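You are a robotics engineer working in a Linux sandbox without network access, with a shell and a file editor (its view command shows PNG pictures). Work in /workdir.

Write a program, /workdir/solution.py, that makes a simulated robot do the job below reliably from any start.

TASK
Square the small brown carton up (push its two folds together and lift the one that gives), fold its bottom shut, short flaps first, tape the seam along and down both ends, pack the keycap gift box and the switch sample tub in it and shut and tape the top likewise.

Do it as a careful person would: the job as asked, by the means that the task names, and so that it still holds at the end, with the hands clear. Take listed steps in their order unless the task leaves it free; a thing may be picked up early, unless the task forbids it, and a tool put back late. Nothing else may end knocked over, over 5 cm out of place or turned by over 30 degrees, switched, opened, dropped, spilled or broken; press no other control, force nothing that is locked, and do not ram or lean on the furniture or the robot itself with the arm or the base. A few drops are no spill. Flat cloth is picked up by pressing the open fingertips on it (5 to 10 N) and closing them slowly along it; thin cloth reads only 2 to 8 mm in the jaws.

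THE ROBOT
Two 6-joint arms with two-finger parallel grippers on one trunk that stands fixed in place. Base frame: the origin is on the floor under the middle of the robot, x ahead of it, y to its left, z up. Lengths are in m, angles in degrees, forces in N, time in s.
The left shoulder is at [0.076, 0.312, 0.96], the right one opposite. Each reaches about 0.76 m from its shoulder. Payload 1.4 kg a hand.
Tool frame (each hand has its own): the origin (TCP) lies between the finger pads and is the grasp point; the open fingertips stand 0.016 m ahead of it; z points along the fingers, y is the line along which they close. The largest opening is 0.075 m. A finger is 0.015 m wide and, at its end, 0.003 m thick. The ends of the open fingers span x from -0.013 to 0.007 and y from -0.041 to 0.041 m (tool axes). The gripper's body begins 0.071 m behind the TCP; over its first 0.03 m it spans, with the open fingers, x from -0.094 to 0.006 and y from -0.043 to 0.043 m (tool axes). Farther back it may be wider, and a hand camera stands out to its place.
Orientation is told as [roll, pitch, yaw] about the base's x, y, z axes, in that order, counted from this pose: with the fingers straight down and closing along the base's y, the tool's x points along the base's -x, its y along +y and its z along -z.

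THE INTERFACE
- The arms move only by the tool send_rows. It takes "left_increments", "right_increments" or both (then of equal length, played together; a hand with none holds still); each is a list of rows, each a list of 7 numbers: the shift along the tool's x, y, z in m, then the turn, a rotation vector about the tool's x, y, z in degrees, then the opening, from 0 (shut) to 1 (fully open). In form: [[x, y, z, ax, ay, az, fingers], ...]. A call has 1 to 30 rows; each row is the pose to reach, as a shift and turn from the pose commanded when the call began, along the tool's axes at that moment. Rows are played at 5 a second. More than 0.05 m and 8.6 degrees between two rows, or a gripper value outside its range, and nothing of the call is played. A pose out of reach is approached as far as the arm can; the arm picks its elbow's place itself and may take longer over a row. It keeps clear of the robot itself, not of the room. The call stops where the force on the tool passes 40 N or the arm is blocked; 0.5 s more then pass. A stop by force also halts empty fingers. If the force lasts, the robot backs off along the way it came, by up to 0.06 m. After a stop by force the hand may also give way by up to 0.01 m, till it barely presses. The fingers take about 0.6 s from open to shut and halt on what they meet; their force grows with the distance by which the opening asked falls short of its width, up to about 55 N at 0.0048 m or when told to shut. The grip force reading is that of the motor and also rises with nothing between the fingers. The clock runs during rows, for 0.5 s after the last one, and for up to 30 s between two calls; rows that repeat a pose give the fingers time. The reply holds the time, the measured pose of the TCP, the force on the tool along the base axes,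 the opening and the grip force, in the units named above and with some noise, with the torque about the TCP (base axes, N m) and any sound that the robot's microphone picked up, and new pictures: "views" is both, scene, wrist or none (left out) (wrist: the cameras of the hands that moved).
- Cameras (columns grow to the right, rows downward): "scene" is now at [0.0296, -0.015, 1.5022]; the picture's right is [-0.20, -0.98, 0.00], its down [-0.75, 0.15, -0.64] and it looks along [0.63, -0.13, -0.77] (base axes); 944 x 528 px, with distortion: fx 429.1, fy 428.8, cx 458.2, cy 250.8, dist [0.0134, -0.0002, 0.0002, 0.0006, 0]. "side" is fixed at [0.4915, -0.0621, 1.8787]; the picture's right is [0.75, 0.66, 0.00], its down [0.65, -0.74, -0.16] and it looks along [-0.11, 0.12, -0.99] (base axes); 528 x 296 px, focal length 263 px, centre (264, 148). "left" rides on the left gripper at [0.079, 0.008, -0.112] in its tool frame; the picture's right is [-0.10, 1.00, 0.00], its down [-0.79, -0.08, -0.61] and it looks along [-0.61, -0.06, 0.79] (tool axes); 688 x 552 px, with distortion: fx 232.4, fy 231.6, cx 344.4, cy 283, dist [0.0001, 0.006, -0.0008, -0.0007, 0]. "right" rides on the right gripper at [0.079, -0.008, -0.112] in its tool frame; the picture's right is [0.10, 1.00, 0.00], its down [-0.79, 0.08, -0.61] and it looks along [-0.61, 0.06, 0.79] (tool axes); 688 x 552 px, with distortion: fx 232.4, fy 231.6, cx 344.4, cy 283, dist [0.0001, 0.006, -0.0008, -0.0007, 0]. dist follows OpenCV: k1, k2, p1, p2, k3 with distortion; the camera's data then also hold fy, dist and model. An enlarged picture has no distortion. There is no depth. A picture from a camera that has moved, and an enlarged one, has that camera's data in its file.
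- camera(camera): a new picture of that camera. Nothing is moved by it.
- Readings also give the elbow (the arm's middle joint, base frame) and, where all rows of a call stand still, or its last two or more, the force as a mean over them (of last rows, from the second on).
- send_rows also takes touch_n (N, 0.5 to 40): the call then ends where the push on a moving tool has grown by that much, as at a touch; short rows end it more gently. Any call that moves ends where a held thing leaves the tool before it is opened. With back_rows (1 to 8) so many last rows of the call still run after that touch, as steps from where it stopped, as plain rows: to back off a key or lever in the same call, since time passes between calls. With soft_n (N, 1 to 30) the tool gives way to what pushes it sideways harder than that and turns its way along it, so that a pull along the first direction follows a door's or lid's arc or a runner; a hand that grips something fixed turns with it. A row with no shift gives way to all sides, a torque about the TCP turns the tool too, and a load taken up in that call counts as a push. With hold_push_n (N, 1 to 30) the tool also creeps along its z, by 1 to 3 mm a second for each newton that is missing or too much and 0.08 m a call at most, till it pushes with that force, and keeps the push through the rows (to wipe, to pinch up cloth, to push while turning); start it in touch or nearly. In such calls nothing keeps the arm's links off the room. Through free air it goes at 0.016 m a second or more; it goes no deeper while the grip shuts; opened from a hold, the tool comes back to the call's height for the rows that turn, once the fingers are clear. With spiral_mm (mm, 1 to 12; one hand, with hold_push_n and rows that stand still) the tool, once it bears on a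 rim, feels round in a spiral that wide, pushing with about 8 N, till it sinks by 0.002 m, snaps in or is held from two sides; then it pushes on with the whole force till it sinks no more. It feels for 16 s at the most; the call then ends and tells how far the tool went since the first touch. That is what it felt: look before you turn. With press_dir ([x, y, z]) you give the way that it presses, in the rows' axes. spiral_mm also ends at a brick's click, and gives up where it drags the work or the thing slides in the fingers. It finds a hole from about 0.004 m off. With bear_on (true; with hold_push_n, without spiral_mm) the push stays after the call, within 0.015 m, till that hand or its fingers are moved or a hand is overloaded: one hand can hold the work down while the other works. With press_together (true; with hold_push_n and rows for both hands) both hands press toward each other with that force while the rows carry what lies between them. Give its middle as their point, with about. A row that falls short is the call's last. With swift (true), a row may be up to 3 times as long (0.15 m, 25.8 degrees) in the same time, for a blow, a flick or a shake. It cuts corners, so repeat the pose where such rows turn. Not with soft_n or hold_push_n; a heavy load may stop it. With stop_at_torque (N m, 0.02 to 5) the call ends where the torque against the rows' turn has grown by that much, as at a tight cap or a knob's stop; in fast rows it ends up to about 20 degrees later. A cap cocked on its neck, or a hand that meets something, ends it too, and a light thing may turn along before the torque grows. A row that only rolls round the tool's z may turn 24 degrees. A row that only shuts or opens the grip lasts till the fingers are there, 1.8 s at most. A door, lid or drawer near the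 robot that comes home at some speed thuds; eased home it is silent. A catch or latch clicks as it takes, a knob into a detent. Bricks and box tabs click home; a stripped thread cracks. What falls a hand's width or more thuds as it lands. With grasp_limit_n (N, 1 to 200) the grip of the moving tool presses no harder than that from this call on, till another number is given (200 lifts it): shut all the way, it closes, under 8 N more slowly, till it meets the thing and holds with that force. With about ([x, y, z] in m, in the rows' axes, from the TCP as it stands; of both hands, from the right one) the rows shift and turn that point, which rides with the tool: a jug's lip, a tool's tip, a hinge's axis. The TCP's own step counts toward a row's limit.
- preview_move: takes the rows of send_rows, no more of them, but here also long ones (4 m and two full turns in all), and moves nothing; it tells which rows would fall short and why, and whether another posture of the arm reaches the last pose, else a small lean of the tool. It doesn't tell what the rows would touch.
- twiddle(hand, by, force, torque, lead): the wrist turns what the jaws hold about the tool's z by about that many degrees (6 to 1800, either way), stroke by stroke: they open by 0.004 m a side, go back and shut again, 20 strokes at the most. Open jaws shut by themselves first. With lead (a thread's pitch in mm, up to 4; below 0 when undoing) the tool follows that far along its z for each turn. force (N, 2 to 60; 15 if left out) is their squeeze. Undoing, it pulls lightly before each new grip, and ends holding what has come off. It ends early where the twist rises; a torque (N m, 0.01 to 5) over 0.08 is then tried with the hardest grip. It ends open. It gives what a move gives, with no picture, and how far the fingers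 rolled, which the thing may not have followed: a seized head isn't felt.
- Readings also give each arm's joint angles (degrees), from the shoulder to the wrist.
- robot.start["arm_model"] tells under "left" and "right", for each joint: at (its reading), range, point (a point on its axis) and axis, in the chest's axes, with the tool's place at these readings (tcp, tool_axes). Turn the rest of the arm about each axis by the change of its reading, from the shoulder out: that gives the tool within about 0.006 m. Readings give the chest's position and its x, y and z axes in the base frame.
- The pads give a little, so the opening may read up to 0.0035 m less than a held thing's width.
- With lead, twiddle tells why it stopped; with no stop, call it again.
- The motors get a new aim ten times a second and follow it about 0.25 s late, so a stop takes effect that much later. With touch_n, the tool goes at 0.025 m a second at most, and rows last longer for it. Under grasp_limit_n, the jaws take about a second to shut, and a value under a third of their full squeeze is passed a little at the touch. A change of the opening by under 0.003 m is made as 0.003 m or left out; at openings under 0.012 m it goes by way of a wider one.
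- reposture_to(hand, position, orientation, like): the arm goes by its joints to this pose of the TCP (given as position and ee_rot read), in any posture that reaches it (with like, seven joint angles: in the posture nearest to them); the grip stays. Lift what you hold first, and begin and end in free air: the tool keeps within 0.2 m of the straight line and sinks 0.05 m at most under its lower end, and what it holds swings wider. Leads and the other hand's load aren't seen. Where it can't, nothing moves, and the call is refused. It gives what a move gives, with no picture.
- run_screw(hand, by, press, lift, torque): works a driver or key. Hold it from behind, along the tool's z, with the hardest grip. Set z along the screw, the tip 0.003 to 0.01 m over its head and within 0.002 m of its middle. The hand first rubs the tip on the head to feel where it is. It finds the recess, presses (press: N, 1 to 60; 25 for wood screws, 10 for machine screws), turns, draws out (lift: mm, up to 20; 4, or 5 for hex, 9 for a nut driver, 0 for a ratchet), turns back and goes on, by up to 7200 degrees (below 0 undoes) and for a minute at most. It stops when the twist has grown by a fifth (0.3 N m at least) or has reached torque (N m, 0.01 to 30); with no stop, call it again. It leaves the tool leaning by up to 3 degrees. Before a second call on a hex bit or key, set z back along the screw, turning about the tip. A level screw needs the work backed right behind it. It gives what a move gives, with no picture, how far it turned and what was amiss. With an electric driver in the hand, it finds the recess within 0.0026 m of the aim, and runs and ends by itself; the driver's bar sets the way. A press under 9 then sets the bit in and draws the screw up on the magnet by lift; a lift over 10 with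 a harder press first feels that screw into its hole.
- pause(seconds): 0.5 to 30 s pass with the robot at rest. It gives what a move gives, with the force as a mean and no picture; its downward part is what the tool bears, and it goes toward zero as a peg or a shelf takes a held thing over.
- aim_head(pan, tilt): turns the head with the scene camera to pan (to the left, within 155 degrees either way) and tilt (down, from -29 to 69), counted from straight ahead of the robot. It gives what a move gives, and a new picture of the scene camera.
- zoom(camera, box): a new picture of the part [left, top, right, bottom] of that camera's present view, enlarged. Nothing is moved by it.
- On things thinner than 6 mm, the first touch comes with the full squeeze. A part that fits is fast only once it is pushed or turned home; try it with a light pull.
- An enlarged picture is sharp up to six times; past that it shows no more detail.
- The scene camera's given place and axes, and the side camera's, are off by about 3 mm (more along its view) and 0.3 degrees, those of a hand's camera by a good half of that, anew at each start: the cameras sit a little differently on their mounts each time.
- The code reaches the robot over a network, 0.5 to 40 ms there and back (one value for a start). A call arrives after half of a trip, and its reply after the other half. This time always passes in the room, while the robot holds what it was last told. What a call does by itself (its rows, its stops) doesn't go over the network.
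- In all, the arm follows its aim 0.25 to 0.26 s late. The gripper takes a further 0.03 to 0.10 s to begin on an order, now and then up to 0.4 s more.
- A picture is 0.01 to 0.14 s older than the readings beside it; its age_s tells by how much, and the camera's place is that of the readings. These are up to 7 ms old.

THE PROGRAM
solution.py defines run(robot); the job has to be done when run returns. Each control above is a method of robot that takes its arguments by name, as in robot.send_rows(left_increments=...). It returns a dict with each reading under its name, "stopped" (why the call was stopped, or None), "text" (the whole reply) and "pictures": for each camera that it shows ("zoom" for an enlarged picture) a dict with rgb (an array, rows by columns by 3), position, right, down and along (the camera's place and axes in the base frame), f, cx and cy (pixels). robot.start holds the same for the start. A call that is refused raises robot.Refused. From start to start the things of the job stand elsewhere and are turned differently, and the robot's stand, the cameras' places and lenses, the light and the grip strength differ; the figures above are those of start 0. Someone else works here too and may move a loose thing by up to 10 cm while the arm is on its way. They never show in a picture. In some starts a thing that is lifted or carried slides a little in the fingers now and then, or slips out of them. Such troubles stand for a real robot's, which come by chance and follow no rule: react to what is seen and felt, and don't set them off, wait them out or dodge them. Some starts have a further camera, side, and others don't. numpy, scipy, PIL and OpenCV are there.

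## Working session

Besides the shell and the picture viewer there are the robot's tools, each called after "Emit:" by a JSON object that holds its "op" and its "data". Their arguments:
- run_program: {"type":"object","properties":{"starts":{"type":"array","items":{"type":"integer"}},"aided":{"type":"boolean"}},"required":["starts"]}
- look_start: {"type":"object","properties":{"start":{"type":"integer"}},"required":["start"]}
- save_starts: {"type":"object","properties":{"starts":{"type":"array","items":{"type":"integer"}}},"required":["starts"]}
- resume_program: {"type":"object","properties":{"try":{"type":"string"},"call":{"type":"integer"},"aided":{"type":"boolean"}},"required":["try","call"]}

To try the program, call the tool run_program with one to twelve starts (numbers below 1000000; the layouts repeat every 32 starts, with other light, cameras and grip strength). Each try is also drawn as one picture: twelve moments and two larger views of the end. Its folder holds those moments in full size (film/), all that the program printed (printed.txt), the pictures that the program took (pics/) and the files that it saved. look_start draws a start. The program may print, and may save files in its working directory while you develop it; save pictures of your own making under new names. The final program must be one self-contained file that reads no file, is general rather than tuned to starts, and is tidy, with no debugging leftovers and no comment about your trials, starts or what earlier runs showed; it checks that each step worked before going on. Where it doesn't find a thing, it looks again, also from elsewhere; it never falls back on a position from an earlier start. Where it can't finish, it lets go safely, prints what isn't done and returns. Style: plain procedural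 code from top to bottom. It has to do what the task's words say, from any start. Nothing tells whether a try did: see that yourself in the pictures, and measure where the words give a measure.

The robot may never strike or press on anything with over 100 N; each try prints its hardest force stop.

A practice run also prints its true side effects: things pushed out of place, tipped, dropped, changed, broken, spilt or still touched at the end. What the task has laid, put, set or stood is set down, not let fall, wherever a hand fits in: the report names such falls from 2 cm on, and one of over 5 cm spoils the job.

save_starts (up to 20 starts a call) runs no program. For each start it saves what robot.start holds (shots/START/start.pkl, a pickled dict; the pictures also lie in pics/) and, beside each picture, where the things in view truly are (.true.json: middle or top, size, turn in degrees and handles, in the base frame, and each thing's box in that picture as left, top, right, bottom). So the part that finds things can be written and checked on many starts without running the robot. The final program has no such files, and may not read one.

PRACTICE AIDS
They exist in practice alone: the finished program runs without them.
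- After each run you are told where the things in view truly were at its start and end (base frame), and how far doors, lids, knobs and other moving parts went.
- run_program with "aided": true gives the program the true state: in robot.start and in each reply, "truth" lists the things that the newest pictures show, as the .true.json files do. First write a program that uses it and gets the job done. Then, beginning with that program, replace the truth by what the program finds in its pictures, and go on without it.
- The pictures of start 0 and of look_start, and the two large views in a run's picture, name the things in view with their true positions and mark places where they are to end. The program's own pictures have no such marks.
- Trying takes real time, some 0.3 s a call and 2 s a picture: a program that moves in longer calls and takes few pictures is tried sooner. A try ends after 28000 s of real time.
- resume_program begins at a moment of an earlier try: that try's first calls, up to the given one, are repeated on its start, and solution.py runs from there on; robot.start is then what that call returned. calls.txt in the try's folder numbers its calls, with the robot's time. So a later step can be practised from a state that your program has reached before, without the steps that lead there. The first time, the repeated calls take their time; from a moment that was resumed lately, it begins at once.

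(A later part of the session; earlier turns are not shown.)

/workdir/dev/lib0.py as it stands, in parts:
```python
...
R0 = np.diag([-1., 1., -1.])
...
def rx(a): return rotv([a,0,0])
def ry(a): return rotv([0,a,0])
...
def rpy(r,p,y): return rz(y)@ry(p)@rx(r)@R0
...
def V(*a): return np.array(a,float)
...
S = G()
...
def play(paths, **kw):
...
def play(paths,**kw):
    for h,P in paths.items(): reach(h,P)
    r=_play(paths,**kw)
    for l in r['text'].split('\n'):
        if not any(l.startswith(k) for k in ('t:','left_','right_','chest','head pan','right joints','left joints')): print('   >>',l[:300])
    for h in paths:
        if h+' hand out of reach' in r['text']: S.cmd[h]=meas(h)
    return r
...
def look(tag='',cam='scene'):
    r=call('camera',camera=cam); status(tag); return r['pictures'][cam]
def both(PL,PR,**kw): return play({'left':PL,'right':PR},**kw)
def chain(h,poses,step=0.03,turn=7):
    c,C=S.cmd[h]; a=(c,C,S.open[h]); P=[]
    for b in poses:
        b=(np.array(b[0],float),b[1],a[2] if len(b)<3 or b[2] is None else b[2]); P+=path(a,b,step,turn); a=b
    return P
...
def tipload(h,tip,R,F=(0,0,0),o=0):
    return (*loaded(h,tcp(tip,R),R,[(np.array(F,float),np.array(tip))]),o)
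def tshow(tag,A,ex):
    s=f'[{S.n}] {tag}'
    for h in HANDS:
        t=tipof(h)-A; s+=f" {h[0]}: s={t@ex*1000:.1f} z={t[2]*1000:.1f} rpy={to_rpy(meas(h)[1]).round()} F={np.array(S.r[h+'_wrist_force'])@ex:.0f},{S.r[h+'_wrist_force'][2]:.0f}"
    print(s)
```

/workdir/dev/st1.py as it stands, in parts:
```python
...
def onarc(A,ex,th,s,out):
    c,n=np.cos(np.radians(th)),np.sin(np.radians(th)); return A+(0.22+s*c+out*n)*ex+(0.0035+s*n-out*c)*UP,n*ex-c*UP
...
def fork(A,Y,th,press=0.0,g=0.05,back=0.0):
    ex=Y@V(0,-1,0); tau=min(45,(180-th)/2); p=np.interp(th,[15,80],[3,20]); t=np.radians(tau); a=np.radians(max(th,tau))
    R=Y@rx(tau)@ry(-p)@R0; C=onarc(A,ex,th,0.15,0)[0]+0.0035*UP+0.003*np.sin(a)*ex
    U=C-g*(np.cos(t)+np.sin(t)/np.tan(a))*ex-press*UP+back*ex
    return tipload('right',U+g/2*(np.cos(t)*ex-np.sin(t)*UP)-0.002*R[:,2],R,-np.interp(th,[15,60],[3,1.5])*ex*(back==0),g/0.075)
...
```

```bash
cd /workdir/dev; cat lib0.py; cat st1.py; cat e7.py; cat go.sh; cat res.py
```

```text
import numpy as np, cv2, pickle, json, time
from scipy.spatial.transform import Rotation as Rot
np.set_printoptions(precision=4, suppress=True, linewidth=200)
R0 = np.diag([-1., 1., -1.])
HANDS = ('left', 'right')
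def rotv(v): return Rot.from_rotvec(np.asarray(v, float), degrees=True).as_matrix()
def rx(a): return rotv([a,0,0])
def ry(a): return rotv([0,a,0])
def rz(a): return rotv([0,0,a])
def rpy(r,p,y): return rz(y)@ry(p)@rx(r)@R0
def to_rpy(R): return Rot.from_matrix(R@R0.T).as_euler('xyz', degrees=True)
def logr(R): return Rot.from_matrix(R).as_rotvec(degrees=True)
def unit(v): v=np.asarray(v,float); return v/np.linalg.norm(v)
def V(*a): return np.array(a,float)
def frame(z, x):
    z=unit(z); x=np.asarray(x,float); x=unit(x-z*(x@z)); return np.column_stack([x,np.cross(z,x),z])
class G: pass
S = G()
def fk(m, q, chest=V(0,0,0.96), links=False):
    R=np.eye(3); t=np.zeros(3); pts=[]; axes=[]
    for i in range(7):
        p=np.array(m['point'][i]); a=np.array(m['axis'][i])
        pts.append(R@p+t+chest); axes.append(R@a)
        if i==2: continue
        Ri=rotv(unit(a)*(q[i]-m['at'][i]))
        t=R@(p-Ri@p)+t; R=R@Ri
    Rt=Rot.from_matrix(np.array(m['tool_axes']).T).as_matrix()
    P=R@np.array(m['tcp'])+t+chest
    if links: return P,R@Rt,np.array(pts),np.array(axes)
    return P,R@Rt
def ik(m,p,R,q0=None,it=60):
    q=np.array(m['at'] if q0 is None else q0,float); lo,hi=np.array(m['range']).T
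    for k in range(it):
        P,Q,pts,ax=fk(m,q,links=True)
        e=np.r_[p-P,np.radians(logr(R@Q.T))*0.2]
        if np.linalg.norm(e)<1e-5: break
        J=np.vstack([np.cross(ax,P-pts).T,ax.T*0.2])
        d=np.degrees(J.T@np.linalg.solve(J@J.T+1e-4*np.eye(6),e))
        d*=min(1,25/max(abs(d).max(),1e-9))
        q=np.clip(q+d,lo,hi)
    P,Q=fk(m,q)
    return q,np.linalg.norm(p-P),np.linalg.norm(logr(R@Q.T))
def init(robot):
    S.robot=robot; S.r=robot.start; S.log=[]; S.n=0
    S.model=robot.start.get('arm_model')
    S.cmd={h:meas(h) for h in HANDS}; S.open={h:min(1,S.r[h+'_opening']/0.075) for h in HANDS}
    S.truth=robot.start.get('truth')
def meas(h): return np.array(S.r[h+'_position']), rpy(*S.r[h+'_ee_rot'])
def call(name, **kw):
    t0=time.time()
    r=getattr(S.robot,name)(**kw); S.n+=1
    if 'left_position' in r: S.r=r
    if r.get('truth'): S.truth=r['truth']
    S.log.append((S.n,name,kw,{k:v for k,v in r.items() if k!='pictures'},time.time()-t0))
    return r
def save(): pickle.dump(S.log,open('log.pkl','wb'))
def show(tag,h):
    p,R=meas(h); c,C=S.cmd[h]
    f=lambda v,n=0:','.join(f'{x:.{n}f}' for x in v)
    print(f"[{S.n}] {tag} {h[0]} p={f(p*1000)} d={f((p-c)*1000,1)} dR={f(logr(R@C.T))} F={f(S.r[h+'_wrist_force'])} o={S.r[h+'_opening']*1000:.1f}"+(f" STOP {S.r['stopped']}" if S.r['stopped'] else ''))
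def path(a,b,step,turn,n=None):
    (p0,Q0,o0),(p1,Q1,o1)=a,b
    w=logr(Q1@Q0.T)
    n=n or max(1,int(np.ceil(max(np.linalg.norm(p1-p0)/step,np.linalg.norm(w)/turn)-1e-9)))
    return [(p0+(p1-p0)*k/n,rotv(w*k/n)@Q0,o0+(o1-o0)*k/n) for k in range(1,n+1)]
def play(paths, **kw):
    n=max(len(v) for v in paths.values())
    paths={h:v+[v[-1]]*(n-len(v)) for h,v in paths.items()}
    for i in range(0,n,30):
        a={}
        for h,v in paths.items():
            c,C=S.cmd[h]
            a[h+'_increments']=[[*map(float,C.T@(p-c)),*map(float,logr(C.T@R)),float(np.clip(o,0,1))] for p,R,o in v[i:i+30]]
        k2=dict(kw)
        if i+30<n: k2.pop('views',None)
        r=call('send_rows',**a,**k2)
        for h,v in paths.items():
            p,R,o=v[i:i+30][-1]; S.cmd[h]=(p,R); S.open[h]=o
        if r['stopped']:
            for h in paths: S.cmd[h]=meas(h)
            break
    return r
def line(h,p=None,R=None,o=None,step=0.03,turn=7,n=None):
    c,C=S.cmd[h]
    return path((c,C,S.open[h]),(c if p is None else np.array(p,float),C if R is None else R,S.open[h] if o is None else o),step,turn,n)
def move(h,p=None,R=None,o=None,step=0.03,turn=7,n=None,hold=0,**kw):
    P=line(h,p,R,o,step,turn,n)
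    return play({h:P+[P[-1]]*hold},**kw)
def thing(name):
    for t in S.truth:
        if t['name']==name: return t
def project(pic,P):
    P=np.asarray(P,float)-pic['position']
    x=P@pic['right']/(P@pic['along']); y=P@pic['down']/(P@pic['along'])
    if 'dist' in pic and pic['dist'] is not None:
        k1,k2,p1,p2,k3=pic['dist']; r2=x*x+y*y; g=1+k1*r2+k2*r2*r2+k3*r2**3
        x,y=x*g+2*p1*x*y+p2*(r2+2*x*x),y*g+p1*(r2+2*y*y)+2*p2*x*y
    return np.stack([pic['cx']+pic['f']*x,pic['cy']+pic.get('fy',pic['f'])*y],-1)
def ray(pic,uv):
    uv=np.asarray(uv,float); x0=(uv[...,0]-pic['cx'])/pic['f']; y0=(uv[...,1]-pic['cy'])/pic.get('fy',pic['f']); x,y=x0,y0
    if 'dist' in pic and pic['dist'] is not None:
        k1,k2,p1,p2,k3=pic['dist']
        for _ in range(8):
            r2=x*x+y*y; g=1+k1*r2+k2*r2*r2+k3*r2**3
            x,y=(x0-2*p1*x*y-p2*(r2+2*x*x))/g,(y0-p1*(r2+2*y*y)-2*p2*x*y)/g
    return x[...,None]*np.array(pic['right'])+y[...,None]*np.array(pic['down'])+np.array(pic['along'])
def onz(pic,uv,z):
    d=ray(pic,uv); p=np.array(pic['position']); return p+d*((z-p[2])/d[...,2])[...,None]
def loadpic(base):
    d=json.load(open(base+'.json')); d={k:(np.array(v) if isinstance(v,list) else v) for k,v in d.items()}
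    d['rgb']=cv2.imread(base+'.png')[:,:,::-1].copy(); return d
def reach(h,P,verbose=True):
    q=np.array(S.r[h+'_joint angles']); worst=0
    for i,(p,R,o) in enumerate(P):
        q,e,a=ik(S.model[h],p,R,q)
        if e>0.002 or a>1:
            if verbose: print('UNREACH',h,i,len(P),p,to_rpy(R).round(),q.round(),round(e,4),round(a,1))
            return False
    return True
_play=play
def play(paths,**kw):
    for h,P in paths.items(): reach(h,P)
    r=_play(paths,**kw)
    for l in r['text'].split('\n'):
        if not any(l.startswith(k) for k in ('t:','left_','right_','chest','head pan','right joints','left joints')): print('   >>',l[:300])
    for h in paths:
        if h+' hand out of reach' in r['text']: S.cmd[h]=meas(h)
    return r
def zoom_at(cam,pic,P,half):
    u=project(pic,P); H,W=pic['rgb'].shape[:2]; hy=half*H/W
    x=np.clip(u[0],half,W-half); y=np.clip(u[1],hy,H-hy)
    return call('zoom',camera=cam,box=[float(x-half),float(y-hy),float(x+half),float(y+hy)])['pictures']['zoom']
TABLE=0.74; UP=V(0,0,1)
def tcp(tip,R): return np.array(tip)-0.016*R[:,2]
def tipof(h): p,R=meas(h); return p+0.016*R[:,2]
def status(tag=''):
    c=thing('small brown carton'); s=f"[{S.n}] {tag} C={','.join(str(round(x*1000)) for x in c['centre'])} y{c['yaw']:.0f} t{c['tilt']}" if c else tag
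    for t in sorted(S.truth,key=lambda t:t['name'].split()[::-1]):
        if 'moves' in t and (abs(t['now'])>0.5): s+=' '+''.join(w[0].upper() if i==0 else w[0] for i,w in enumerate(t['name'].split()[3:])).replace('Bbf','Kbf').replace('Btf','Ktf').replace('Bw','Kw')+f"={t['now']:.1f}"
    print(s)
def look(tag='',cam='scene'):
    r=call('camera',camera=cam); status(tag); return r['pictures'][cam]
def both(PL,PR,**kw): return play({'left':PL,'right':PR},**kw)
def chain(h,poses,step=0.03,turn=7):
    c,C=S.cmd[h]; a=(c,C,S.open[h]); P=[]
    for b in poses:
        b=(np.array(b[0],float),b[1],a[2] if len(b)<3 or b[2] is None else b[2]); P+=path(a,b,step,turn); a=b
    return P
SH={'left':V(0.06,0.3,0.96),'right':V(0.06,-0.3,0.96)}
LO=V(-148,-88,2,-88,2,-118); HI=V(173,118,175,88,178,118)
def aik(h,p,R,pts=False):
    """joint angles (6) and the least margin to a joint's end in degrees"""
    w=np.asarray(p)-0.1664*R[:,2]-0.044*R[:,0]-SH[h]
    az=np.arctan2(w[1],w[0]); A=rz(np.degrees(az)); Q=A.T@R; z=Q[:,2]
    side=np.arcsin(np.clip(z[1],-1,1)); ph=np.arctan2(-z[2],z[0])
    if ph<-2.0: ph+=2*np.pi
    a=np.hypot(w[0],w[1])-0.074*np.cos(ph)-0.02; b=w[2]+0.074*np.sin(ph)
    l1,l2=0.264,0.2522; d=np.hypot(a,b); over=max(0,d-(l1+l2-1e-4)); d=np.clip(d,0.02,l1+l2-1e-4)
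    th=np.arctan2(b,a)+np.arccos(np.clip((l1*l1+d*d-l2*l2)/(2*l1*d),-1,1))
    inner=np.degrees(np.arccos((l1*l1+l2*l2-d*d)/(2*l1*l2)))
    q2=90-np.degrees(th); q4=193.76-inner; q5=np.degrees(ph)-q2-q4+90
    B=ry(np.degrees(ph))@rz(np.degrees(side)); x=B.T@Q[:,0]; roll=np.degrees(np.arctan2(x[1],-x[2]))
    s=1 if h=='right' else -1
    q=V(s*np.degrees(az),q2,q4,q5,90-s*np.degrees(side),s*roll)
    m=min((q-LO).min(),(HI-q).min(),q4-20)-over*1000
    if not pts: return q,m
    s0=SH[h]+A@V(0.02,0,0); el=s0+A@V(l1*np.cos(th),0,l1*np.sin(th)); j5=s0+A@V(a,0,b)
    return q,m,np.array([s0,el,j5,w+SH[h]])
def reach(h,P,verbose=True):
    for i,(p,R,o) in enumerate(P):
        q,m=aik(h,p,R)
        if m<0:
            if verbose: print('UNREACH',h,i,len(P),p,to_rpy(R).round(),q.round()); raise RuntimeError('unreachable')
            return False
    return True
ROLLER=V(0.142,-0.050,0); GRIP=V(-0.075,-0.0175,-0.008); GA=25
def gunframe(d,psi):
    d=unit(d); s,c=np.sin(np.radians(psi)),np.cos(np.radians(psi))
    u=-s*d-c*UP; v=-c*d+s*UP
    return np.column_stack([u,v,np.cross(u,v)])
def gunpose(roller,Gm): return (np.array(roller)+Gm@(GRIP-ROLLER), Gm@rpy(0,-GA,0), 0)
def gunstat(tag=''):
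    g=thing('teal tape gun'); print(tag,'gun',g and (g['centre'],g['yaw'],g['tilt'],g.get('handles')), [t for t in S.truth if 'tape' in t['name'] and t['name']!='teal tape gun'])
GB=20; GRIPB=V(-0.045,-0.0175,0.0); RB=rpy(0,-GB,0)@rz(180); ROLL=V(0.036,0.009,0)
def gunpose(roller,Gm): return (np.array(roller)+Gm@(GRIPB-ROLLER), Gm@RB, 0)
def az(a): return V(np.cos(np.radians(a)),np.sin(np.radians(a)),0)
def afk(h,q):
    s=1 if h=='right' else -1
    th=np.radians(90-q[1]); fo=th-np.radians(q[2]-13.76); ph=q[1]+q[2]+q[3]-90; A=rz(s*q[0])
    w=V(0.02+0.264*np.cos(th)+0.2522*np.cos(fo),0,0.264*np.sin(th)+0.2522*np.sin(fo))+ry(ph)@V(0.074,0,0)
    B=A@ry(ph)@rz(s*(90-q[4])); ro=np.radians(s*q[5]); R=frame(B[:,0],B@V(0,np.sin(ro),-np.cos(ro)))
    return SH[h]+A@w+0.1664*R[:,2]+0.044*R[:,0],R
def jchain(h,poses,step=0.035,turn=7.5):
    c,C=S.cmd[h]; q0=aik(h,c,C)[0]; o0=S.open[h]; P=[]
    for b in poses:
        q1=aik(h,b[0],b[1])[0]; o1=o0 if len(b)<3 or b[2] is None else b[2]; n=1
        while True:
            W=[afk(h,q0+(q1-q0)*k/n) for k in range(n+1)]
            if all(np.linalg.norm(a[0]-b_[0])<=step and np.linalg.norm(logr(a[1]@b_[1].T))<=turn for a,b_ in zip(W,W[1:])): break
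            n+=1
        P+=[(p,R,o0+(o1-o0)*k/n) for k,(p,R) in enumerate(W)][1:]; q0,o0=q1,o1
    return P
def rollerof():
    p,R=meas('right'); Gm=R@RB.T; return p-Gm@(GRIPB-ROLLER)
def gshow(tag):
    p,R=meas('right'); c,C=S.cmd['right']; rc=c-C@RB.T@(GRIPB-ROLLER); r=rollerof(); f=lambda v,n=0:','.join(f'{x:.{n}f}' for x in v)
    print(f"[{S.n}] {tag} roller={f(r*1000)} d={f((r-rc)*1000,1)} dR={f(logr(R@C.T),1)} F={f(S.r['right_wrist_force'])} T={f(S.r['right_torque'],2)} o={S.r['right_opening']*1000:.1f}"+(f" STOP {S.r['stopped']}" if S.r['stopped'] else ''))
KJ=V(4.5,4,4,0.18,0.19,0.18)
def jac(h,q):
    p0,Q0=afk(h,q); J=np.zeros((6,6))
    for i in range(6):
        d=np.zeros(6); d[i]=0.01; p,R=afk(h,q+d); J[:3,i]=(p-p0)/np.radians(0.01); J[3:,i]=logr(R@Q0.T)/0.01
    return J
def loaded(h,p,R,forces):
    """pose to command so that the hand stands at p,R while exerting forces [(F,point)]"""
    q=aik(h,p,R)[0]; W=np.zeros(6)
    for F,at in forces: W+=np.r_[F,np.cross(at-p,F)]
    return afk(h,q+jac(h,q).T@W/KJ)
GUNW=3.6; GUNC=V(0.035,-0.003,0)
def gunload(roller,Gm,F=V(0,0,0)):
    p,R,_=gunpose(roller,Gm); return (*loaded('right',p,R,[(GUNW*UP,roller+Gm@(GUNC-ROLLER)),(np.array(F,float),roller)]),0)
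def gat(tag,roller,Gm):
    p,R=meas('right'); r=rollerof(); f=lambda v,n=0:','.join(f'{x:.{n}f}' for x in v)
    print(f"[{S.n}] {tag} roller={f(r*1000)} d={f((r-roller)*1000,1)} dR={f(logr(R@(Gm@RB).T),1)} F={f(S.r['right_wrist_force'])} o={S.r['right_opening']*1000:.1f}"+(f" STOP {S.r['stopped']}" if S.r['stopped'] else ''))
_init=init
def init(robot):
    _init(robot)
    if 'RESUME' in globals(): S.cmd={h:(np.array(RESUME[h][0]),rotv(RESUME[h][1])) for h in HANDS}; S.open={h:RESUME[h][2] for h in HANDS}
def tipload(h,tip,R,F=(0,0,0),o=0):
    return (*loaded(h,tcp(tip,R),R,[(np.array(F,float),np.array(tip))]),o)
def tshow(tag,A,ex):
    s=f'[{S.n}] {tag}'
    for h in HANDS:
        t=tipof(h)-A; s+=f" {h[0]}: s={t@ex*1000:.1f} z={t[2]*1000:.1f} rpy={to_rpy(meas(h)[1]).round()} F={np.array(S.r[h+'_wrist_force'])@ex:.0f},{S.r[h+'_wrist_force'][2]:.0f}"
    print(s)
def theta():
    for n in ('left','right','back'):
        w=thing(f'small brown carton {n} wall')
        if w: return 180-w['now'] if n=='back' else w['now']
def onarc(A,ex,th,s,out):
    c,n=np.cos(np.radians(th)),np.sin(np.radians(th)); return A+(0.22+s*c+out*n)*ex+(0.0035+s*n-out*c)*UP,n*ex-c*UP
def crack(cc,yaw):
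    Y=rz(yaw+90); ex=Y@V(0,-1,0); A=V(cc[0],cc[1],TABLE)-0.11*ex
    RL=Y@rpy(-33,0,0); RR=Y@rpy(16,0,0); l=A-0.007*ex; r=A+0.39*ex
    L=lambda p,F=(0,0,0): tipload('left',p,RL,F); R=lambda p,F=(0,0,0): tipload('right',p,RR,F)
    both(jchain('left',[L(l+0.06*UP)]),jchain('right',[R(r+0.07*UP)]))
    both(chain('left',[L(l+0.015*UP)]),chain('right',[R(r+0.015*UP)]))
    both(chain('left',[L(l,-6*UP)],0.005),chain('right',[R(r,-1.5*UP)],0.005))
    zr=tipof('right')[2]-TABLE; r=r+(zr+0.0055)*UP; r1=r-0.026*ex; A=A-0.004*ex
    both(chain('left',[L(l,-12*UP+5*ex)],0.005),chain('right',[R(r),R(r1,-3*ex)],0.004))
    move('right',*R(r1+0.012*UP,-6*ex),step=0.005)
    both(chain('left',[L(l,-16*UP+15*ex)],0.005,2),chain('right',[R(r1+0.012*UP,-17*ex),R(r1+0.03*UP-0.003*ex,-17*ex)],0.005))
    PL=[];PR=[]
    for th in np.arange(14,31,2):
        f=np.interp(th,[13,24],[17,8]); PR.append(R(onarc(A,ex,th,0.15,0)[0]+zr*UP,-f*ex)); PL.append(L(l,-(8+0.4*f)*UP+0.9*f*ex))
    both(PL,PR); tshow('30',A,ex); look()
    if theta()<10 and 'Fake' not in str(type(S.robot)): raise RuntimeError('did not give')
    PR=[R(onarc(A,ex,th,0.15,0)[0]+zr*UP,-np.interp(th,[30,55],[8,4])*ex) for th in np.arange(33,58,3)]
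    play({'right':PR}); tshow('57',A,ex); look()
    PR=[R(onarc(A,ex,th,0.15,0)[0]+zr*UP+np.interp(th,[10,30],[0.03,0])*ex,-2*ex) for th in np.arange(52,7,-4)]
    play({'right':PR}); look('rest')
    return A,Y
def fork(A,Y,th,press=0.0,g=0.05,back=0.0):
    ex=Y@V(0,-1,0); tau=min(45,(180-th)/2); p=np.interp(th,[15,80],[3,20]); t=np.radians(tau); a=np.radians(max(th,tau))
    R=Y@rx(tau)@ry(-p)@R0; C=onarc(A,ex,th,0.15,0)[0]+0.0035*UP+0.003*np.sin(a)*ex
    U=C-g*(np.cos(t)+np.sin(t)/np.tan(a))*ex-press*UP+back*ex
    return tipload('right',U+g/2*(np.cos(t)*ex-np.sin(t)*UP)-0.002*R[:,2],R,-np.interp(th,[15,60],[3,1.5])*ex*(back==0),g/0.075)
def erect(A,Y,th0,shift=0.12,top=140):
    ex=Y@V(0,-1,0); RLof=lambda t:Y@rpy(-t,0,0)
    PL=[];PR=[]
    for th in np.arange(th0,113,2.5):
        a=A+shift*np.interp(th,[25,85],[0,1])*ex; f=np.interp(th,[13,30,60],[4,3,2])
        PR.append(fork(a,Y,th,np.interp(th,[60,100],[-0.004,0.002])))
        PL.append(tipload('left',a-0.003*ex+0.002*UP,RLof(np.interp(th,[70,105],[33,50])),f*ex))
    both(chain('left',PL[:1],0.01),chain('right',[fork(A,Y,th0,-0.03,back=0.05),fork(A,Y,th0,-0.006,back=0.04),fork(A,Y,th0,-0.006,back=0.01)],0.015)); A=a
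    both(PL[:20],PR[:20]); tshow('mid',A,ex); look()
    both(PL[20:],PR[20:]); tshow('112',A,ex); look()
    play({'left':chain('left',[tipload('left',A-0.05*ex+0.02*UP,RLof(50)),tipload('left',A-0.16*ex+0.10*UP,RLof(38))])}); look('left away')
    play({'right':[fork(A,Y,th,0.002) for th in np.arange(114,top+1,2)]}); tshow('top',A,ex); look()
    play({'right':[fork(A,Y,th,np.interp(th,[80,110],[-0.008,0.002])) for th in np.arange(top-2,62,-3)]}); look('rest')
    return A
def overbend(A,Y,th0,top,hold=0):
    play({'right':chain('right',[fork(A,Y,th0,-0.01,back=0.015)],0.015)+[fork(A,Y,th,np.interp(th,[th0,100],[-0.003,0.002])) for th in np.linspace(th0,top,22)]+[fork(A,Y,top,0.002)]*hold}); look('top')
    play({'right':[fork(A,Y,th,np.interp(th,[80,110],[-0.008,0.002])) for th in np.arange(top-2,66,-3)]}); look('rest')
def lying():
    t=thing('small brown carton'); Y=rz(t['yaw']+90); return V(*t['centre'][:2],TABLE)-0.11*Y@V(0,-1,0),Y
def run(robot):
    init(robot)
    try:
        erect(*lying(),max(theta(),15),top=136)
        overbend(*lying(),max(theta(),70),142)
        overbend(*lying(),max(theta(),70),142,hold=15)
    finally:
        save()
#!/bin/bash
# go.sh eN.py START | go.sh eN.py RUN CALL
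cd /workdir/dev; ./mk.sh lib0.py $1; [ -n "$3" ] && python3 res.py $2 $3; python3 dry.py $2 $3
"""res.py RUN CALL: append the commanded state at that call to solution.py (follows resumed runs back)"""
import sys
from off import *
def fulllog(run):
    d=rundir(run); L=pickle.load(open(d+'/log.pkl','rb')); src=open(d+'/solution.py').read()
    import re; m=re.search(r'^#FROM (\S+) (\d+)',src,re.M)
    if m: L=fulllog(m.group(1))[:int(m.group(2))]+L
    return L
def state(run,call):
    s=int(rundir(run).split('start')[-1]); st=pickle.load(open(f'/workdir/shots/{s%32}/start.pkl','rb'))
    cmd={h:[np.array(st[h+'_position']),rpy(*st[h+'_ee_rot']),1] for h in HANDS}
    for n,name,kw,r,dt in fulllog(run)[:call]:
        st.update(r)
        if name!='send_rows': continue
        for h in HANDS:
            w=kw.get(h+'_increments')
            if not w: continue
            p,R,o=cmd[h]; cmd[h]=[p+R@w[-1][:3],R@rotv(w[-1][3:6]),w[-1][6]]
            if r['stopped'] or h+' hand out of reach' in r['text']: cmd[h][:2]=np.array(r[h+'_position']),rpy(*r[h+'_ee_rot'])
    return st,cmd
if __name__=='__main__':
    st,cmd=state(sys.argv[1],int(sys.argv[2]))
    open('/workdir/solution.py','a').write(f"\n#FROM {sys.argv[1]} {sys.argv[2]}\nRESUME={ {h:(c[0].tolist(),logr(c[1]).tolist(),c[2]) for h,c in cmd.items()} }\n")
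```

Emit:
{"op": "resume_program", "data": {"try": "027_start3", "call": 12, "aided": true}}

```text
start 3: the program crashed; ended at 33 s after 8 calls; force stops 1, the hardest at 51 N; side effects: parcel carton right is still touched; parcel carton back is still touched; picture: runs/028_start3/film.png
truly, at the start (base frame, m): small brown carton middle [0.407, -0.033, 0.742], turned -95.0 degrees; keycap gift box middle [0.382, 0.204, 0.758], turned -169.0 degrees; small brown carton inside top [0.363, -0.029, 0.818], turned -95.0 degrees; switch sample tub middle [0.513, 0.301, 0.761], turned 41.0 degrees; folded green t-shirt middle [0.386, 0.564, 0.77], turned -89.0 degrees; folded green t-shirt middle [0.383, 0.555, 0.75], turned -91.0 degrees; teal tape gun middle [0.473, -0.458, 0.769], turned -2.0 degrees; small brown carton right bottom flap middle [0.306, -0.21, 0.744], turned to -0.0 degrees (shut 90.0, open 0.0); small brown carton right wall middle [0.391, -0.218, 0.744], turned to 2.0 degrees (shut 90.0, open 0.0); small brown carton back bottom flap middle [0.306, -0.175, 0.751], turned to 0.0 degrees (shut 90.0, open 0.0); small brown carton back wall middle [0.394, -0.183, 0.751], turned to 178.0 degrees (shut 90.0, open 0.0); small brown carton back top flap middle [0.483, -0.19, 0.751], turned to 0.0 degrees (shut 90.0, open 0.0)
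truly, at the end (base frame, m): small brown carton middle [0.395, -0.104, 0.776], turned -99.0 degrees; keycap gift box middle [0.382, 0.204, 0.758], turned -169.0 degrees; small brown carton inside top [0.354, -0.074, 0.848], turned -99.0 degrees; switch sample tub middle [0.513, 0.301, 0.761], turned 41.0 degrees; small brown carton right wall middle [0.371, -0.26, 0.863], turned to 27.6 degrees (shut 90.0, open 0.0); small brown carton back wall middle [0.379, -0.207, 0.886], turned to 152.4 degrees (shut 90.0, open 0.0); small brown carton right bottom flap middle [0.287, -0.247, 0.863], turned to -0.0 degrees (shut 90.0, open 0.0); small brown carton back top flap middle [0.467, -0.22, 0.887], turned to 0.0 degrees (shut 90.0, open 0.0); small brown carton back bottom flap middle [0.291, -0.193, 0.886], turned to 0.0 degrees (shut 90.0, open 0.0); small brown carton left wall middle [0.403, -0.051, 0.799], turned to 27.6 degrees (shut 90.0, open 0.0); small brown carton left bottom flap middle [0.319, -0.038, 0.798], turned to 0.0 degrees (shut 90.0, open 0.0); small brown carton front top flap middle [0.483, -0.117, 0.776], turned to 0.0 degrees (shut 90.0, open 0.0); small brown carton front bottom flap middle [0.307, -0.091, 0.775], turned to 0.3 degrees (shut 90.0, open 0.0); small brown carton left top flap middle [0.487, -0.063, 0.799], turned to 0.0 degrees (shut 90.0, open 0.0); teal tape gun middle [0.473, -0.458, 0.769], turned -2.0 degrees; macro pad leaflet middle [0.671, -0.15, 0.873], turned 90.0 degrees
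truly, parts that move: small brown carton right bottom flap turns from 90 (shut) to 0 (open) degrees: -0 at the start, -0 to -0 on the way, -0 at the end; small brown carton right wall turns from 90 (shut) to 0 (open) degrees: 2 at the start, 2 to 56.6 on the way, 27.6 at the end; small brown carton back bottom flap turns from 90 (shut) to 0 (open) degrees: 0 at the start, 0 to 0 on the way, 0 at the end; small brown carton back wall turns from 90 (shut) to 0 (open) degrees: 178 at the start, 123.4 to 178 on the way, 152.4 at the end; small brown carton back top flap turns from 90 (shut) to 0 (open) degrees: 0 at the start, 0 to 0 on the way, 0 at the end; small brown carton left wall turns from 90 (shut) to 0 (open) degrees: 2 at the start, 2 to 56.6 on the way, 27.6 at the end; small brown carton left top flap turns from 90 (shut) to 0 (open) degrees: 0 at the start, 0 to 0 on the way, 0 at the end; small brown carton left bottom flap turns from 90 (shut) to 0 (open) degrees: 0 at the start, 0 to 0 on the way, 0 at the end
[2] mid l: s=-40.4 z=6.2 rpy=[-34.  -0.  -6.] F=-3,1 r: s=210.8 z=130.0 rpy=[ 47. -11. -17.] F=1,1
[3]  C=399,-95,771 y-97 t15 Kw=151.9 Lw=28.1 Rw=28.1
   >> stops so far: 1, the hardest at 51 N
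   >> stopped in row 13 (right hand): the force on the tool passed its limit at 51 N (the readings are from after the stop); the commanded pose is now the measured one
[4] 112 l: s=-23.3 z=6.2 rpy=[-41.   1.  -5.] F=-9,7 r: s=217.6 z=138.9 rpy=[ 42. -14. -21.] F=7,6
[5]  C=396,-108,775 y-99 t18 Kw=151.6 Lw=28.4 Rw=28.4
   >> stops so far: 1, the hardest at 51 N
[7] left away C=395,-104,776 y-99 t18 Kw=152.4 Lw=27.6 Rw=27.6
Traceback (most recent call last):
  File "solution.py", line 290, in run
    erect(*lying(),max(theta(),15),top=136)
    ~~~~~^^^^^^^^^^^^^^^^^^^^^^^^^^^^^^^^^^
  File "solution.py", line 279, in erect
    play({'right':[fork(A,Y,th,0.002) for th in np.arange(114,top+1,2)]}); tshow('top',A,ex); look()
    ~~~~^^^^^^^^^^^^^^^^^^^^^^^^^^^^^^^^^^^^^^^^^^^^^^^^^^^^^^^^^^^^^^^^^
  File "solution.py", line 123, in play
    r=_play(paths,**kw)
  File "solution.py", line 76, in play
    r=call('send_rows',**a,**k2)
  File "solution.py", line 51, in call
    r=getattr(S.robot,name)(**kw); S.n+=1
Refused: row 1 steps farther than a row can; nothing moved
```

View /workdir/runs/028_start3/film.png

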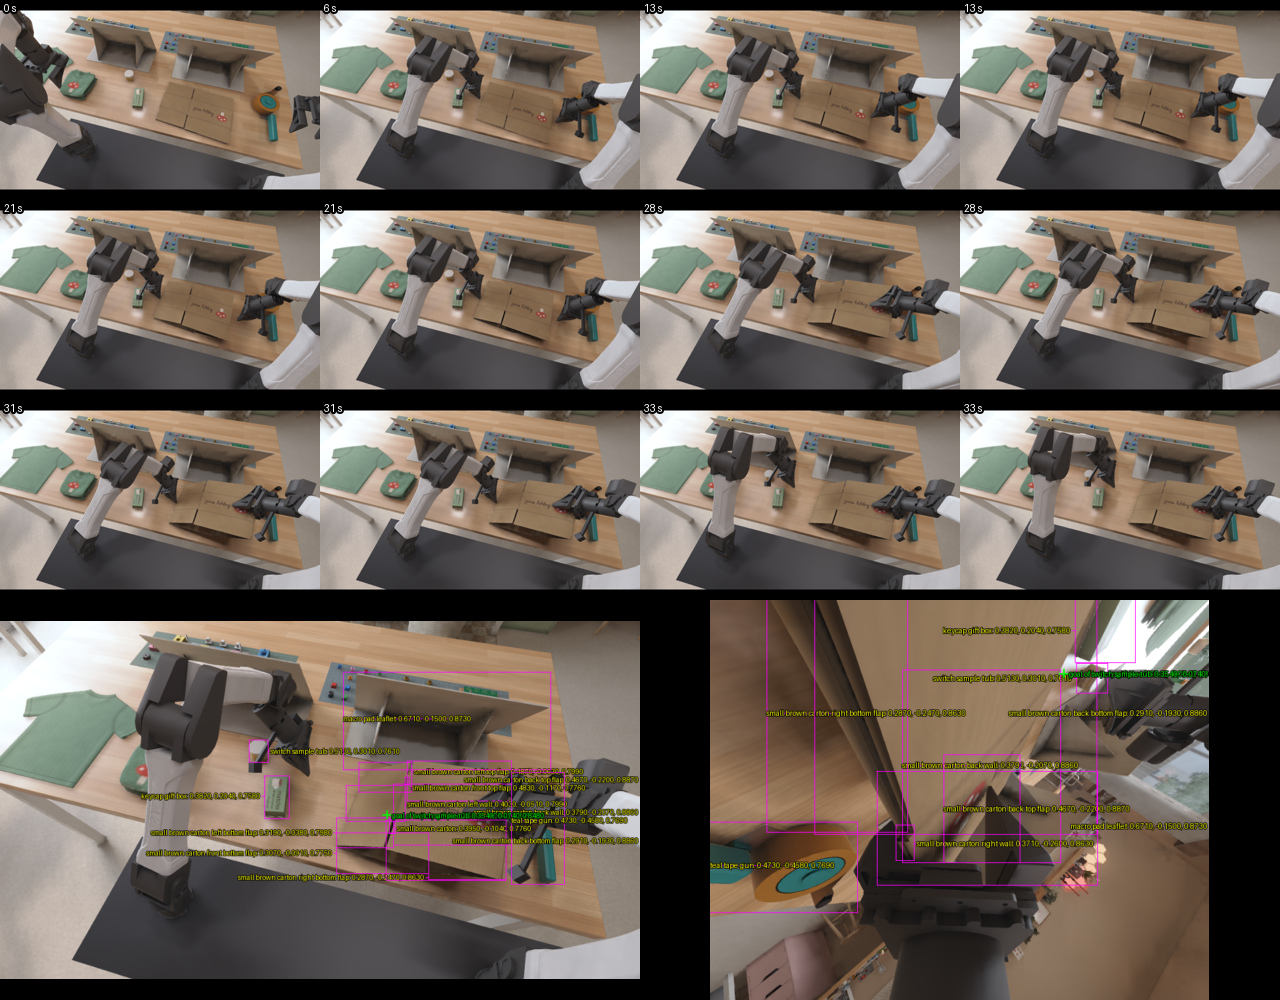

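```bash
cd /workdir; ls runs/028_start3 runs/028_start3/*/ | head -60; cat dev/mont.py; cat dev/off.py
```

```text
runs/028_start3:
calls.txt
film
film.png
log.pkl
pics
printed.txt
solution.py

runs/028_start3/film/:
00_0s.png
01_6s.png
02_13s.png
03_13s.png
04_21s.png
05_21s.png
06_28s.png
07_28s.png
08_31s.png
09_31s.png
10_33s.png
11_33s.png

runs/028_start3/pics/:
016_scene.json
016_scene.png
020_scene.json
020_scene.png
022_scene.json
022_scene.png
024_scene.json
024_scene.png
import sys,glob,os
from PIL import Image, ImageDraw
# usage: mont.py run|last cols width pattern...
run=sys.argv[1]
d=sorted(glob.glob('/workdir/runs/*'),key=lambda s:int(os.path.basename(s).split('_')[0]))
n=run.split('_'); d=d[-1] if run=='last' else [x for x in d if int(os.path.basename(x).split('_')[0])==int(n[0]) and (len(n)==1 or x.endswith('start'+n[1]))][0]
cols=int(sys.argv[2]); w=int(sys.argv[3]); fs=[]
for p in sys.argv[4:]:
    fs+=sorted(glob.glob(d+'/'+(p if '/' in p else 'pics/'+p+'*.png')))
ims=[Image.open(f).convert('RGB') for f in fs]
ims=[i.resize((w,int(i.height*w/i.width)),Image.LANCZOS) for i in ims]
rows=[ims[i:i+cols] for i in range(0,len(ims),cols)]
W=Image.new('RGB',(w*cols,sum(max(i.height for i in r) for r in rows))); y=0; k=0
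for r in rows:
    for j,i in enumerate(r):
        D=ImageDraw.Draw(i); D.rectangle([0,0,90,12],fill=(0,0,0)); D.text((2,0),os.path.basename(fs[k])[:-4],fill=(255,255,0)); k+=1
        W.paste(i,(j*w,y))
    y+=max(i.height for i in r)
W.save('/workdir/tmp/m.jpg',quality=88); print(d,len(fs),W.size)
from lib0 import *
st=pickle.load(open('/workdir/shots/0/start.pkl','rb')); M=st['arm_model']
import glob,os
def rundir(n):
    d=sorted(glob.glob('/workdir/runs/*'),key=lambda s:int(os.path.basename(s).split('_')[0]))
    if n=='last': return d[-1]
    n=str(n).split('_'); return [x for x in d if int(os.path.basename(x).split('_')[0])==int(n[0]) and (len(n)==1 or x.endswith('start'+n[1]))][0]
def pic(n,name): return loadpic(rundir(n)+'/pics/'+name)
def rect(p,o,a,b,ra,rb,res=0.0005,grid=0.02):
    A=np.arange(ra[0],ra[1],res); B=np.arange(rb[1],rb[0],-res)
    P=np.array(o)+A[None,:,None]*np.array(a)+B[:,None,None]*np.array(b)
    u=project(p,P).astype(np.float32)
    im=cv2.remap(p['rgb'],u[...,0],u[...,1],cv2.INTER_LINEAR)
    if grid:
        ov=im.copy()
        for x in np.arange(np.ceil(ra[0]/grid)*grid,ra[1],grid):
            c=int((x-ra[0])/res); cv2.line(ov,(c,0),(c,len(B)),(255,255,255),1); cv2.putText(im,f'{x*1000:.0f}',(c+2,10),0,0.35,(255,255,0)); cv2.putText(ov,f'{x*1000:.0f}',(c+2,10),0,0.35,(255,255,0))
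        for y in np.arange(np.ceil(rb[0]/grid)*grid,rb[1],grid):
            c=int((rb[1]-y)/res); cv2.line(ov,(0,c),(len(A),c),(255,255,255),1); cv2.putText(im,f'{y*1000:.0f}',(0,c-2),0,0.35,(255,255,0)); cv2.putText(ov,f'{y*1000:.0f}',(0,c-2),0,0.35,(255,255,0))
        im=cv2.addWeighted(im,0.75,ov,0.25,0)
    return im
def out(im): cv2.imwrite('/workdir/tmp/m.jpg',im[:,:,::-1],[1,90])
```

```bash
cd /workdir; ls runs; tail -32 runs/027_start3/solution.py; cat runs/027_start3/printed.txt | cut -c1-200
```

```text
003_start0
004_start0
005_start3
006_start3
007_start3
008_start3
009_start3
010_start8
011_start8
012_start8
013_start8
014_start8
015_start3
016_start3
017_start3
018_start3
019_start3
020_start3
020_start8
021_start3
022_start3
023_start3
024_start3
025_start3
026_start3
027_start3
028_start3
    play({'right':PR}); tshow('57',A,ex); look()
    PR=[R(onarc(A,ex,th,0.15,0)[0]+zr*UP+np.interp(th,[10,30],[0.03,0])*ex,-2*ex) for th in np.arange(52,7,-4)]
    play({'right':PR}); look('rest')
    return A,Y
def erect(A,Y,th0,shift=0.12,top=140):
    ex=Y@V(0,-1,0); RLof=lambda t:Y@rpy(-t,0,0); RRof=lambda t,p=-5:Y@rpy(t,p,0)
    PL=[];PR=[]
    for th in np.arange(th0,113,2.5):
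        a=A+shift*np.interp(th,[25,85],[0,1])*ex; f=np.interp(th,[13,30,60],[4,3,2])
        c,nr=onarc(a,ex,th,0.15,0.0035); tip=c+0.004*ex-0.015*UP
        if th>60: tip=tip+(onarc(a,ex,th,np.interp(th,[90,112],[0.133,0.122]),0.006)[0]-tip)*min(1,(th-60)/25)
        PR.append(tipload('right',tip,RRof(np.interp(th,[60,100],[10,25]),np.interp(th,[15,80],[-3,-22])),-f*unit(ex+(th>60)*nr)))
        PL.append(tipload('left',a-0.003*ex+0.002*UP,RLof(np.interp(th,[70,105],[33,50])),f*ex))
    A=a; p,R,o=PR[0]
    both(chain('left',PL[:1],0.01),chain('right',[(p+0.035*ex,R,o),PR[0]],0.01))
    both(PL[:20],PR[:20]); tshow('mid',A,ex); look()
    both(PL[20:],PR[20:]); tshow('112',A,ex); look()
    play({'left':chain('left',[tipload('left',A-0.05*ex+0.02*UP,RLof(50)),tipload('left',A-0.16*ex+0.10*UP,RLof(38))])}); look('left away')
    PR=[]
    for th in np.arange(114,top+1,2):
        tip,nr=onarc(A,ex,th,np.interp(th,[112,150],[0.122,0.10]),0.006); PR.append(tipload('right',tip,RRof(25,-22),-2*nr))
    play({'right':PR}); tshow('top',A,ex); look()
    PR=[tipload('right',onarc(A,ex,th,0.12,0.006)[0],RRof(25,-22)) for th in np.arange(top-2,60,-3)]
    play({'right':PR}); look('rest')
def run(robot):
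    init(robot)
    try:
        t=thing('small brown carton'); A,Y=crack(t['centre'],t['yaw'])
        t=thing('small brown carton'); Y=rz(t['yaw']+90); A=V(*t['centre'][:2],TABLE)-0.11*Y@V(0,-1,0)
        erect(A,Y,max(theta(),10))
    finally:
        save()
[7] 30 l: s=-2.7 z=-1.3 rpy=[-33.  -0.  -5.] F=-9,16 r: s=339.0 z=80.2 rpy=[19.  0. -5.] F=5,-1
[8]  C=409,-22,742 y-96 t0 Kw=149.0 Lw=31.0 Rw=31.0
[9] 57 l: s=-2.7 z=-1.3 rpy=[-33.  -0.  -5.] F=-9,15 r: s=294.5 z=130.4 rpy=[18.  0. -5.] F=2,-0
[10]  C=409,-23,743 y-96 t0 Kw=123.4 Lw=56.6 Rw=56.6
[12] rest C=409,-22,742 y-96 t0 Kw=163.0 Lw=17.0 Rw=17.0
[14] mid l: s=-47.8 z=1.7 rpy=[-32.  -0.  -6.] F=-6,2 r: s=249.7 z=122.9 rpy=[ 11. -18.  -6.] F=3,-0
[15]  C=403,-90,742 y-97 t0 Kw=122.1 Lw=57.9 Rw=57.9
[16] 112 l: s=-4.2 z=2.2 rpy=[-50.  -1.  -6.] F=-5,2 r: s=180.4 z=120.7 rpy=[ 25. -22.  -6.] F=3,2
[17]  C=402,-130,770 y-96 t13 Kw=79.7 Lw=100.3 Rw=100.3
[19] left away C=420,4,742 y-100 t0 Fbf=1.0 Ftf=0.7 Kw=141.7 Lw=38.3 Rw=38.3
[20] top l: s=-159.6 z=98.6 rpy=[-38.   0.  -6.] F=0,0 r: s=141.3 z=76.2 rpy=[ 25. -22.  -6.] F=1,2
[21]  C=422,15,742 y-101 t0 Fbf=1.0 Ftf=0.7 Kw=153.2 Lw=26.8 Rw=26.8
[23] rest C=422,15,742 y-101 t0 Fbf=1.0 Ftf=0.7 Kw=153.3 Lw=26.7 Rw=26.7
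```

```bash
cd /workdir/dev; python3 mont.py 27_3 3 520 '*scene'
```

```text
/workdir/runs/027_start3 9 (1560, 870)
```

```bash
cd /workdir/dev; python3 - <<'E'
s=open('st1.py').read()
i=s.index('def fork('); j=s.index('def lying')
new='''def fork(A,Y,th,up=0.0,back=0.0,N=0.0,tau=15):
    ex=Y@V(0,-1,0); p=np.interp(th,[15,80],[3,20]); t=np.radians(tau); a=np.radians(max(th,90-tau)); g=0.075
    R=Y@rx(tau)@ry(-p)@R0; C=onarc(A,ex,th,0.15,0)[0]+0.0035*UP+0.003*np.sin(a)*ex
    low=C-(g*np.sin(t)-up)*(UP+ex/np.tan(a))+back*ex
    return tipload('right',low-g/2*(np.cos(t)*ex-np.sin(t)*UP),R,-np.interp(th,[15,60,110,130],[3,1.5,1.5,0])*ex*(back==0)-N*UP,1)
def fup(th): return np.interp(th,[55,80],[0.006,0])
def fN(th): return np.interp(th,[65,88,105,125],[0,7,7,3])
def erect(A,Y,th0,shift=0.12,top=140):
    ex=Y@V(0,-1,0); RL=Y@rpy(-36,0,0)
    PL=[];PR=[]
    for th in np.arange(th0,92,2.5):
        a=A+shift*np.interp(th,[25,75],[0,1])*ex; f=np.interp(th,[13,30,60],[4,3,2])
        PR.append(fork(a,Y,th,fup(th),N=fN(th)))
        PL.append(tipload('left',a-0.003*ex+0.002*UP,RL,f*ex))
    p,R,o=fork(A,Y,th0,0.006,back=0.015)
    both(chain('left',PL[:1],0.01),chain('right',[(S.cmd['right'][0]+0.07*UP,R,0),(p+0.05*UP,R,1),(p,R,1)],0.015)); A=a
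    both(PL[:16],PR[:16]); tshow('mid',A,ex); look()
    both(PL[16:],PR[16:]); tshow('90',A,ex); look()
    play({'left':chain('left',[tipload('left',A-0.04*ex+0.03*UP,RL),tipload('left',A-0.16*ex+0.10*UP,RL)])}); look('left away')
    bend(A,Y,92,top)
    return A
def bend(A,Y,th0,top,hold=0):
    ex=Y@V(0,-1,0); P=[fork(A,Y,th,0,N=fN(th)) for th in np.arange(th0,top+0.1,2)]
    play({'right':P+P[-1:]*hold}); tshow('top',A,ex); look()
    play({'right':[fork(A,Y,th,np.interp(th,[90,115],[0.008,0])) for th in np.arange(top-2,64,-3)]}); look('rest')
def overbend(A,Y,th0,top,hold=0):
    play({'right':chain('right',[fork(A,Y,th0,0.008,back=0.01),fork(A,Y,th0,0,N=7)],0.005)}); bend(A,Y,th0,top,hold)
'''
open('st1.py','w').write(s[:i]+new+s[j:])
E
./go.sh "st1.py e7.py" 27 12 | tail -5
```

```text
dry ok 23 calls 61 s; margins {'left': 35, 'right': 41}
```

Emit:
{"op": "resume_program", "data": {"try": "027_start3", "call": 12, "aided": true}}

```text
start 3: the program ran to its end; ended at 82 s after 23 calls; force stops 0; side effects: none; picture: runs/029_start3/film.png
truly, at the start (base frame, m): small brown carton middle [0.407, -0.033, 0.742], turned -95.0 degrees; keycap gift box middle [0.382, 0.204, 0.758], turned -169.0 degrees; small brown carton inside top [0.363, -0.029, 0.818], turned -95.0 degrees; switch sample tub middle [0.513, 0.301, 0.761], turned 41.0 degrees; folded green t-shirt middle [0.386, 0.564, 0.77], turned -89.0 degrees; folded green t-shirt middle [0.383, 0.555, 0.75], turned -91.0 degrees; teal tape gun middle [0.473, -0.458, 0.769], turned -2.0 degrees; small brown carton right bottom flap middle [0.306, -0.21, 0.744], turned to -0.0 degrees (shut 90.0, open 0.0); small brown carton right wall middle [0.391, -0.218,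 0.744], turned to 2.0 degrees (shut 90.0, open 0.0); small brown carton back bottom flap middle [0.306, -0.175, 0.751], turned to 0.0 degrees (shut 90.0, open 0.0); small brown carton back wall middle [0.394, -0.183, 0.751], turned to 178.0 degrees (shut 90.0, open 0.0); small brown carton back top flap middle [0.483, -0.19, 0.751], turned to 0.0 degrees (shut 90.0, open 0.0)
truly, at the end (base frame, m): small brown carton middle [0.407, -0.042, 0.742], turned -99.0 degrees; keycap gift box middle [0.382, 0.204, 0.758], turned -169.0 degrees; small brown carton inside top [0.363, -0.035, 0.819], turned -99.0 degrees; switch sample tub middle [0.513, 0.301, 0.761], turned 41.0 degrees; small brown carton back wall middle [0.387, -0.176, 0.809], turned to 154.8 degrees (shut 90.0, open 0.0); small brown carton back bottom flap middle [0.299, -0.163, 0.809], turned to 0.0 degrees (shut 90.0, open 0.0); small brown carton back top flap middle [0.474, -0.19, 0.809], turned to 0.0 degrees (shut 90.0, open 0.0); small brown carton right bottom flap middle [0.296, -0.206, 0.774], turned to -0.0 degrees (shut 90.0, open 0.0); small brown carton left wall middle [0.414, 0.0, 0.777], turned to 25.2 degrees (shut 90.0, open 0.0); small brown carton left bottom flap middle [0.33, 0.013, 0.777], turned to -0.0 degrees (shut 90.0, open 0.0); small brown carton left top flap middle [0.498, -0.013, 0.777], turned to -0.0 degrees (shut 90.0, open 0.0); small brown carton front bottom flap middle [0.32, -0.028, 0.742], turned to 0.2 degrees (shut 90.0, open 0.0); small brown carton front top flap middle [0.495, -0.056, 0.742], turned to -0.0 degrees (shut 90.0, open 0.0); macro pad leaflet middle [0.671, -0.15, 0.873], turned 90.0 degrees; teal tape gun middle [0.473, -0.458, 0.769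], turned -2.0 degrees; mould leaflet middle [0.671, 0.41, 0.873], turned 90.0 degrees
truly, parts that move: small brown carton right bottom flap turns from 90 (shut) to 0 (open) degrees: -0 at the start, -0 to -0 on the way, -0 at the end; small brown carton right wall turns from 90 (shut) to 0 (open) degrees: 2 at the start, 2 to 80 on the way, 25.2 at the end; small brown carton back bottom flap turns from 90 (shut) to 0 (open) degrees: 0 at the start, 0 to 0 on the way, 0 at the end; small brown carton back wall turns from 90 (shut) to 0 (open) degrees: 178 at the start, 100.1 to 178 on the way, 154.8 at the end; small brown carton back top flap turns from 90 (shut) to 0 (open) degrees: 0 at the start, 0 to 0 on the way, 0 at the end; small brown carton left wall turns from 90 (shut) to 0 (open) degrees: 17 at the start, 16.7 to 80 on the way, 25.2 at the end; small brown carton left bottom flap turns from 90 (shut) to 0 (open) degrees: 0 at the start, 0 to 0 on the way, -0 at the end; small brown carton left top flap turns from 90 (shut) to 0 (open) degrees: 0 at the start, 0 to 0 on the way, -0 at the end
[2] mid l: s=-53.8 z=2.5 rpy=[-36.  -0.  -6.] F=-4,0 r: s=221.6 z=126.0 rpy=[ 15. -13.  -9.] F=2,1
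[3]  C=406,-84,744 y-97 t1 Kw=131.2 Lw=48.8 Rw=48.8
[4] 90 l: s=-11.3 z=1.8 rpy=[-34.  -0.  -6.] F=-11,7 r: s=193.2 z=144.9 rpy=[ 15. -18. -11.] F=6,12
[5]  C=400,-125,742 y-99 t0 Kw=100.1 Lw=80.0 Rw=80.0
[7] left away C=407,-42,742 y-99 t0 Kw=154.8 Lw=25.2 Rw=25.2
[8] top l: s=-161.3 z=99.2 rpy=[-36.   0.  -6.] F=0,-2 r: s=103.1 z=98.5 rpy=[ 15. -18. -11.] F=1,0
[9]  C=407,-42,742 y-99 t0 Kw=154.8 Lw=25.2 Rw=25.2
[11] rest C=407,-42,742 y-99 t0 Kw=154.8 Lw=25.2 Rw=25.2
[14] top l: s=-61.2 z=99.6 rpy=[-36.   0.  -6.] F=-0,-0 r: s=99.4 z=85.4 rpy=[ 14. -18. -14.] F=-0,1
[15]  C=407,-42,742 y-99 t0 Kw=154.8 Lw=25.2 Rw=25.2
[17] rest C=407,-42,742 y-99 t0 Kw=154.8 Lw=25.2 Rw=25.2
[20] top l: s=-61.2 z=99.8 rpy=[-36.   0.  -6.] F=1,0 r: s=98.5 z=85.1 rpy=[ 14. -18. -14.] F=-0,1
[21]  C=407,-42,742 y-99 t0 Kw=154.8 Lw=25.2 Rw=25.2
[23] rest C=407,-42,742 y-99 t0 Kw=154.8 Lw=25.2 Rw=25.2
```

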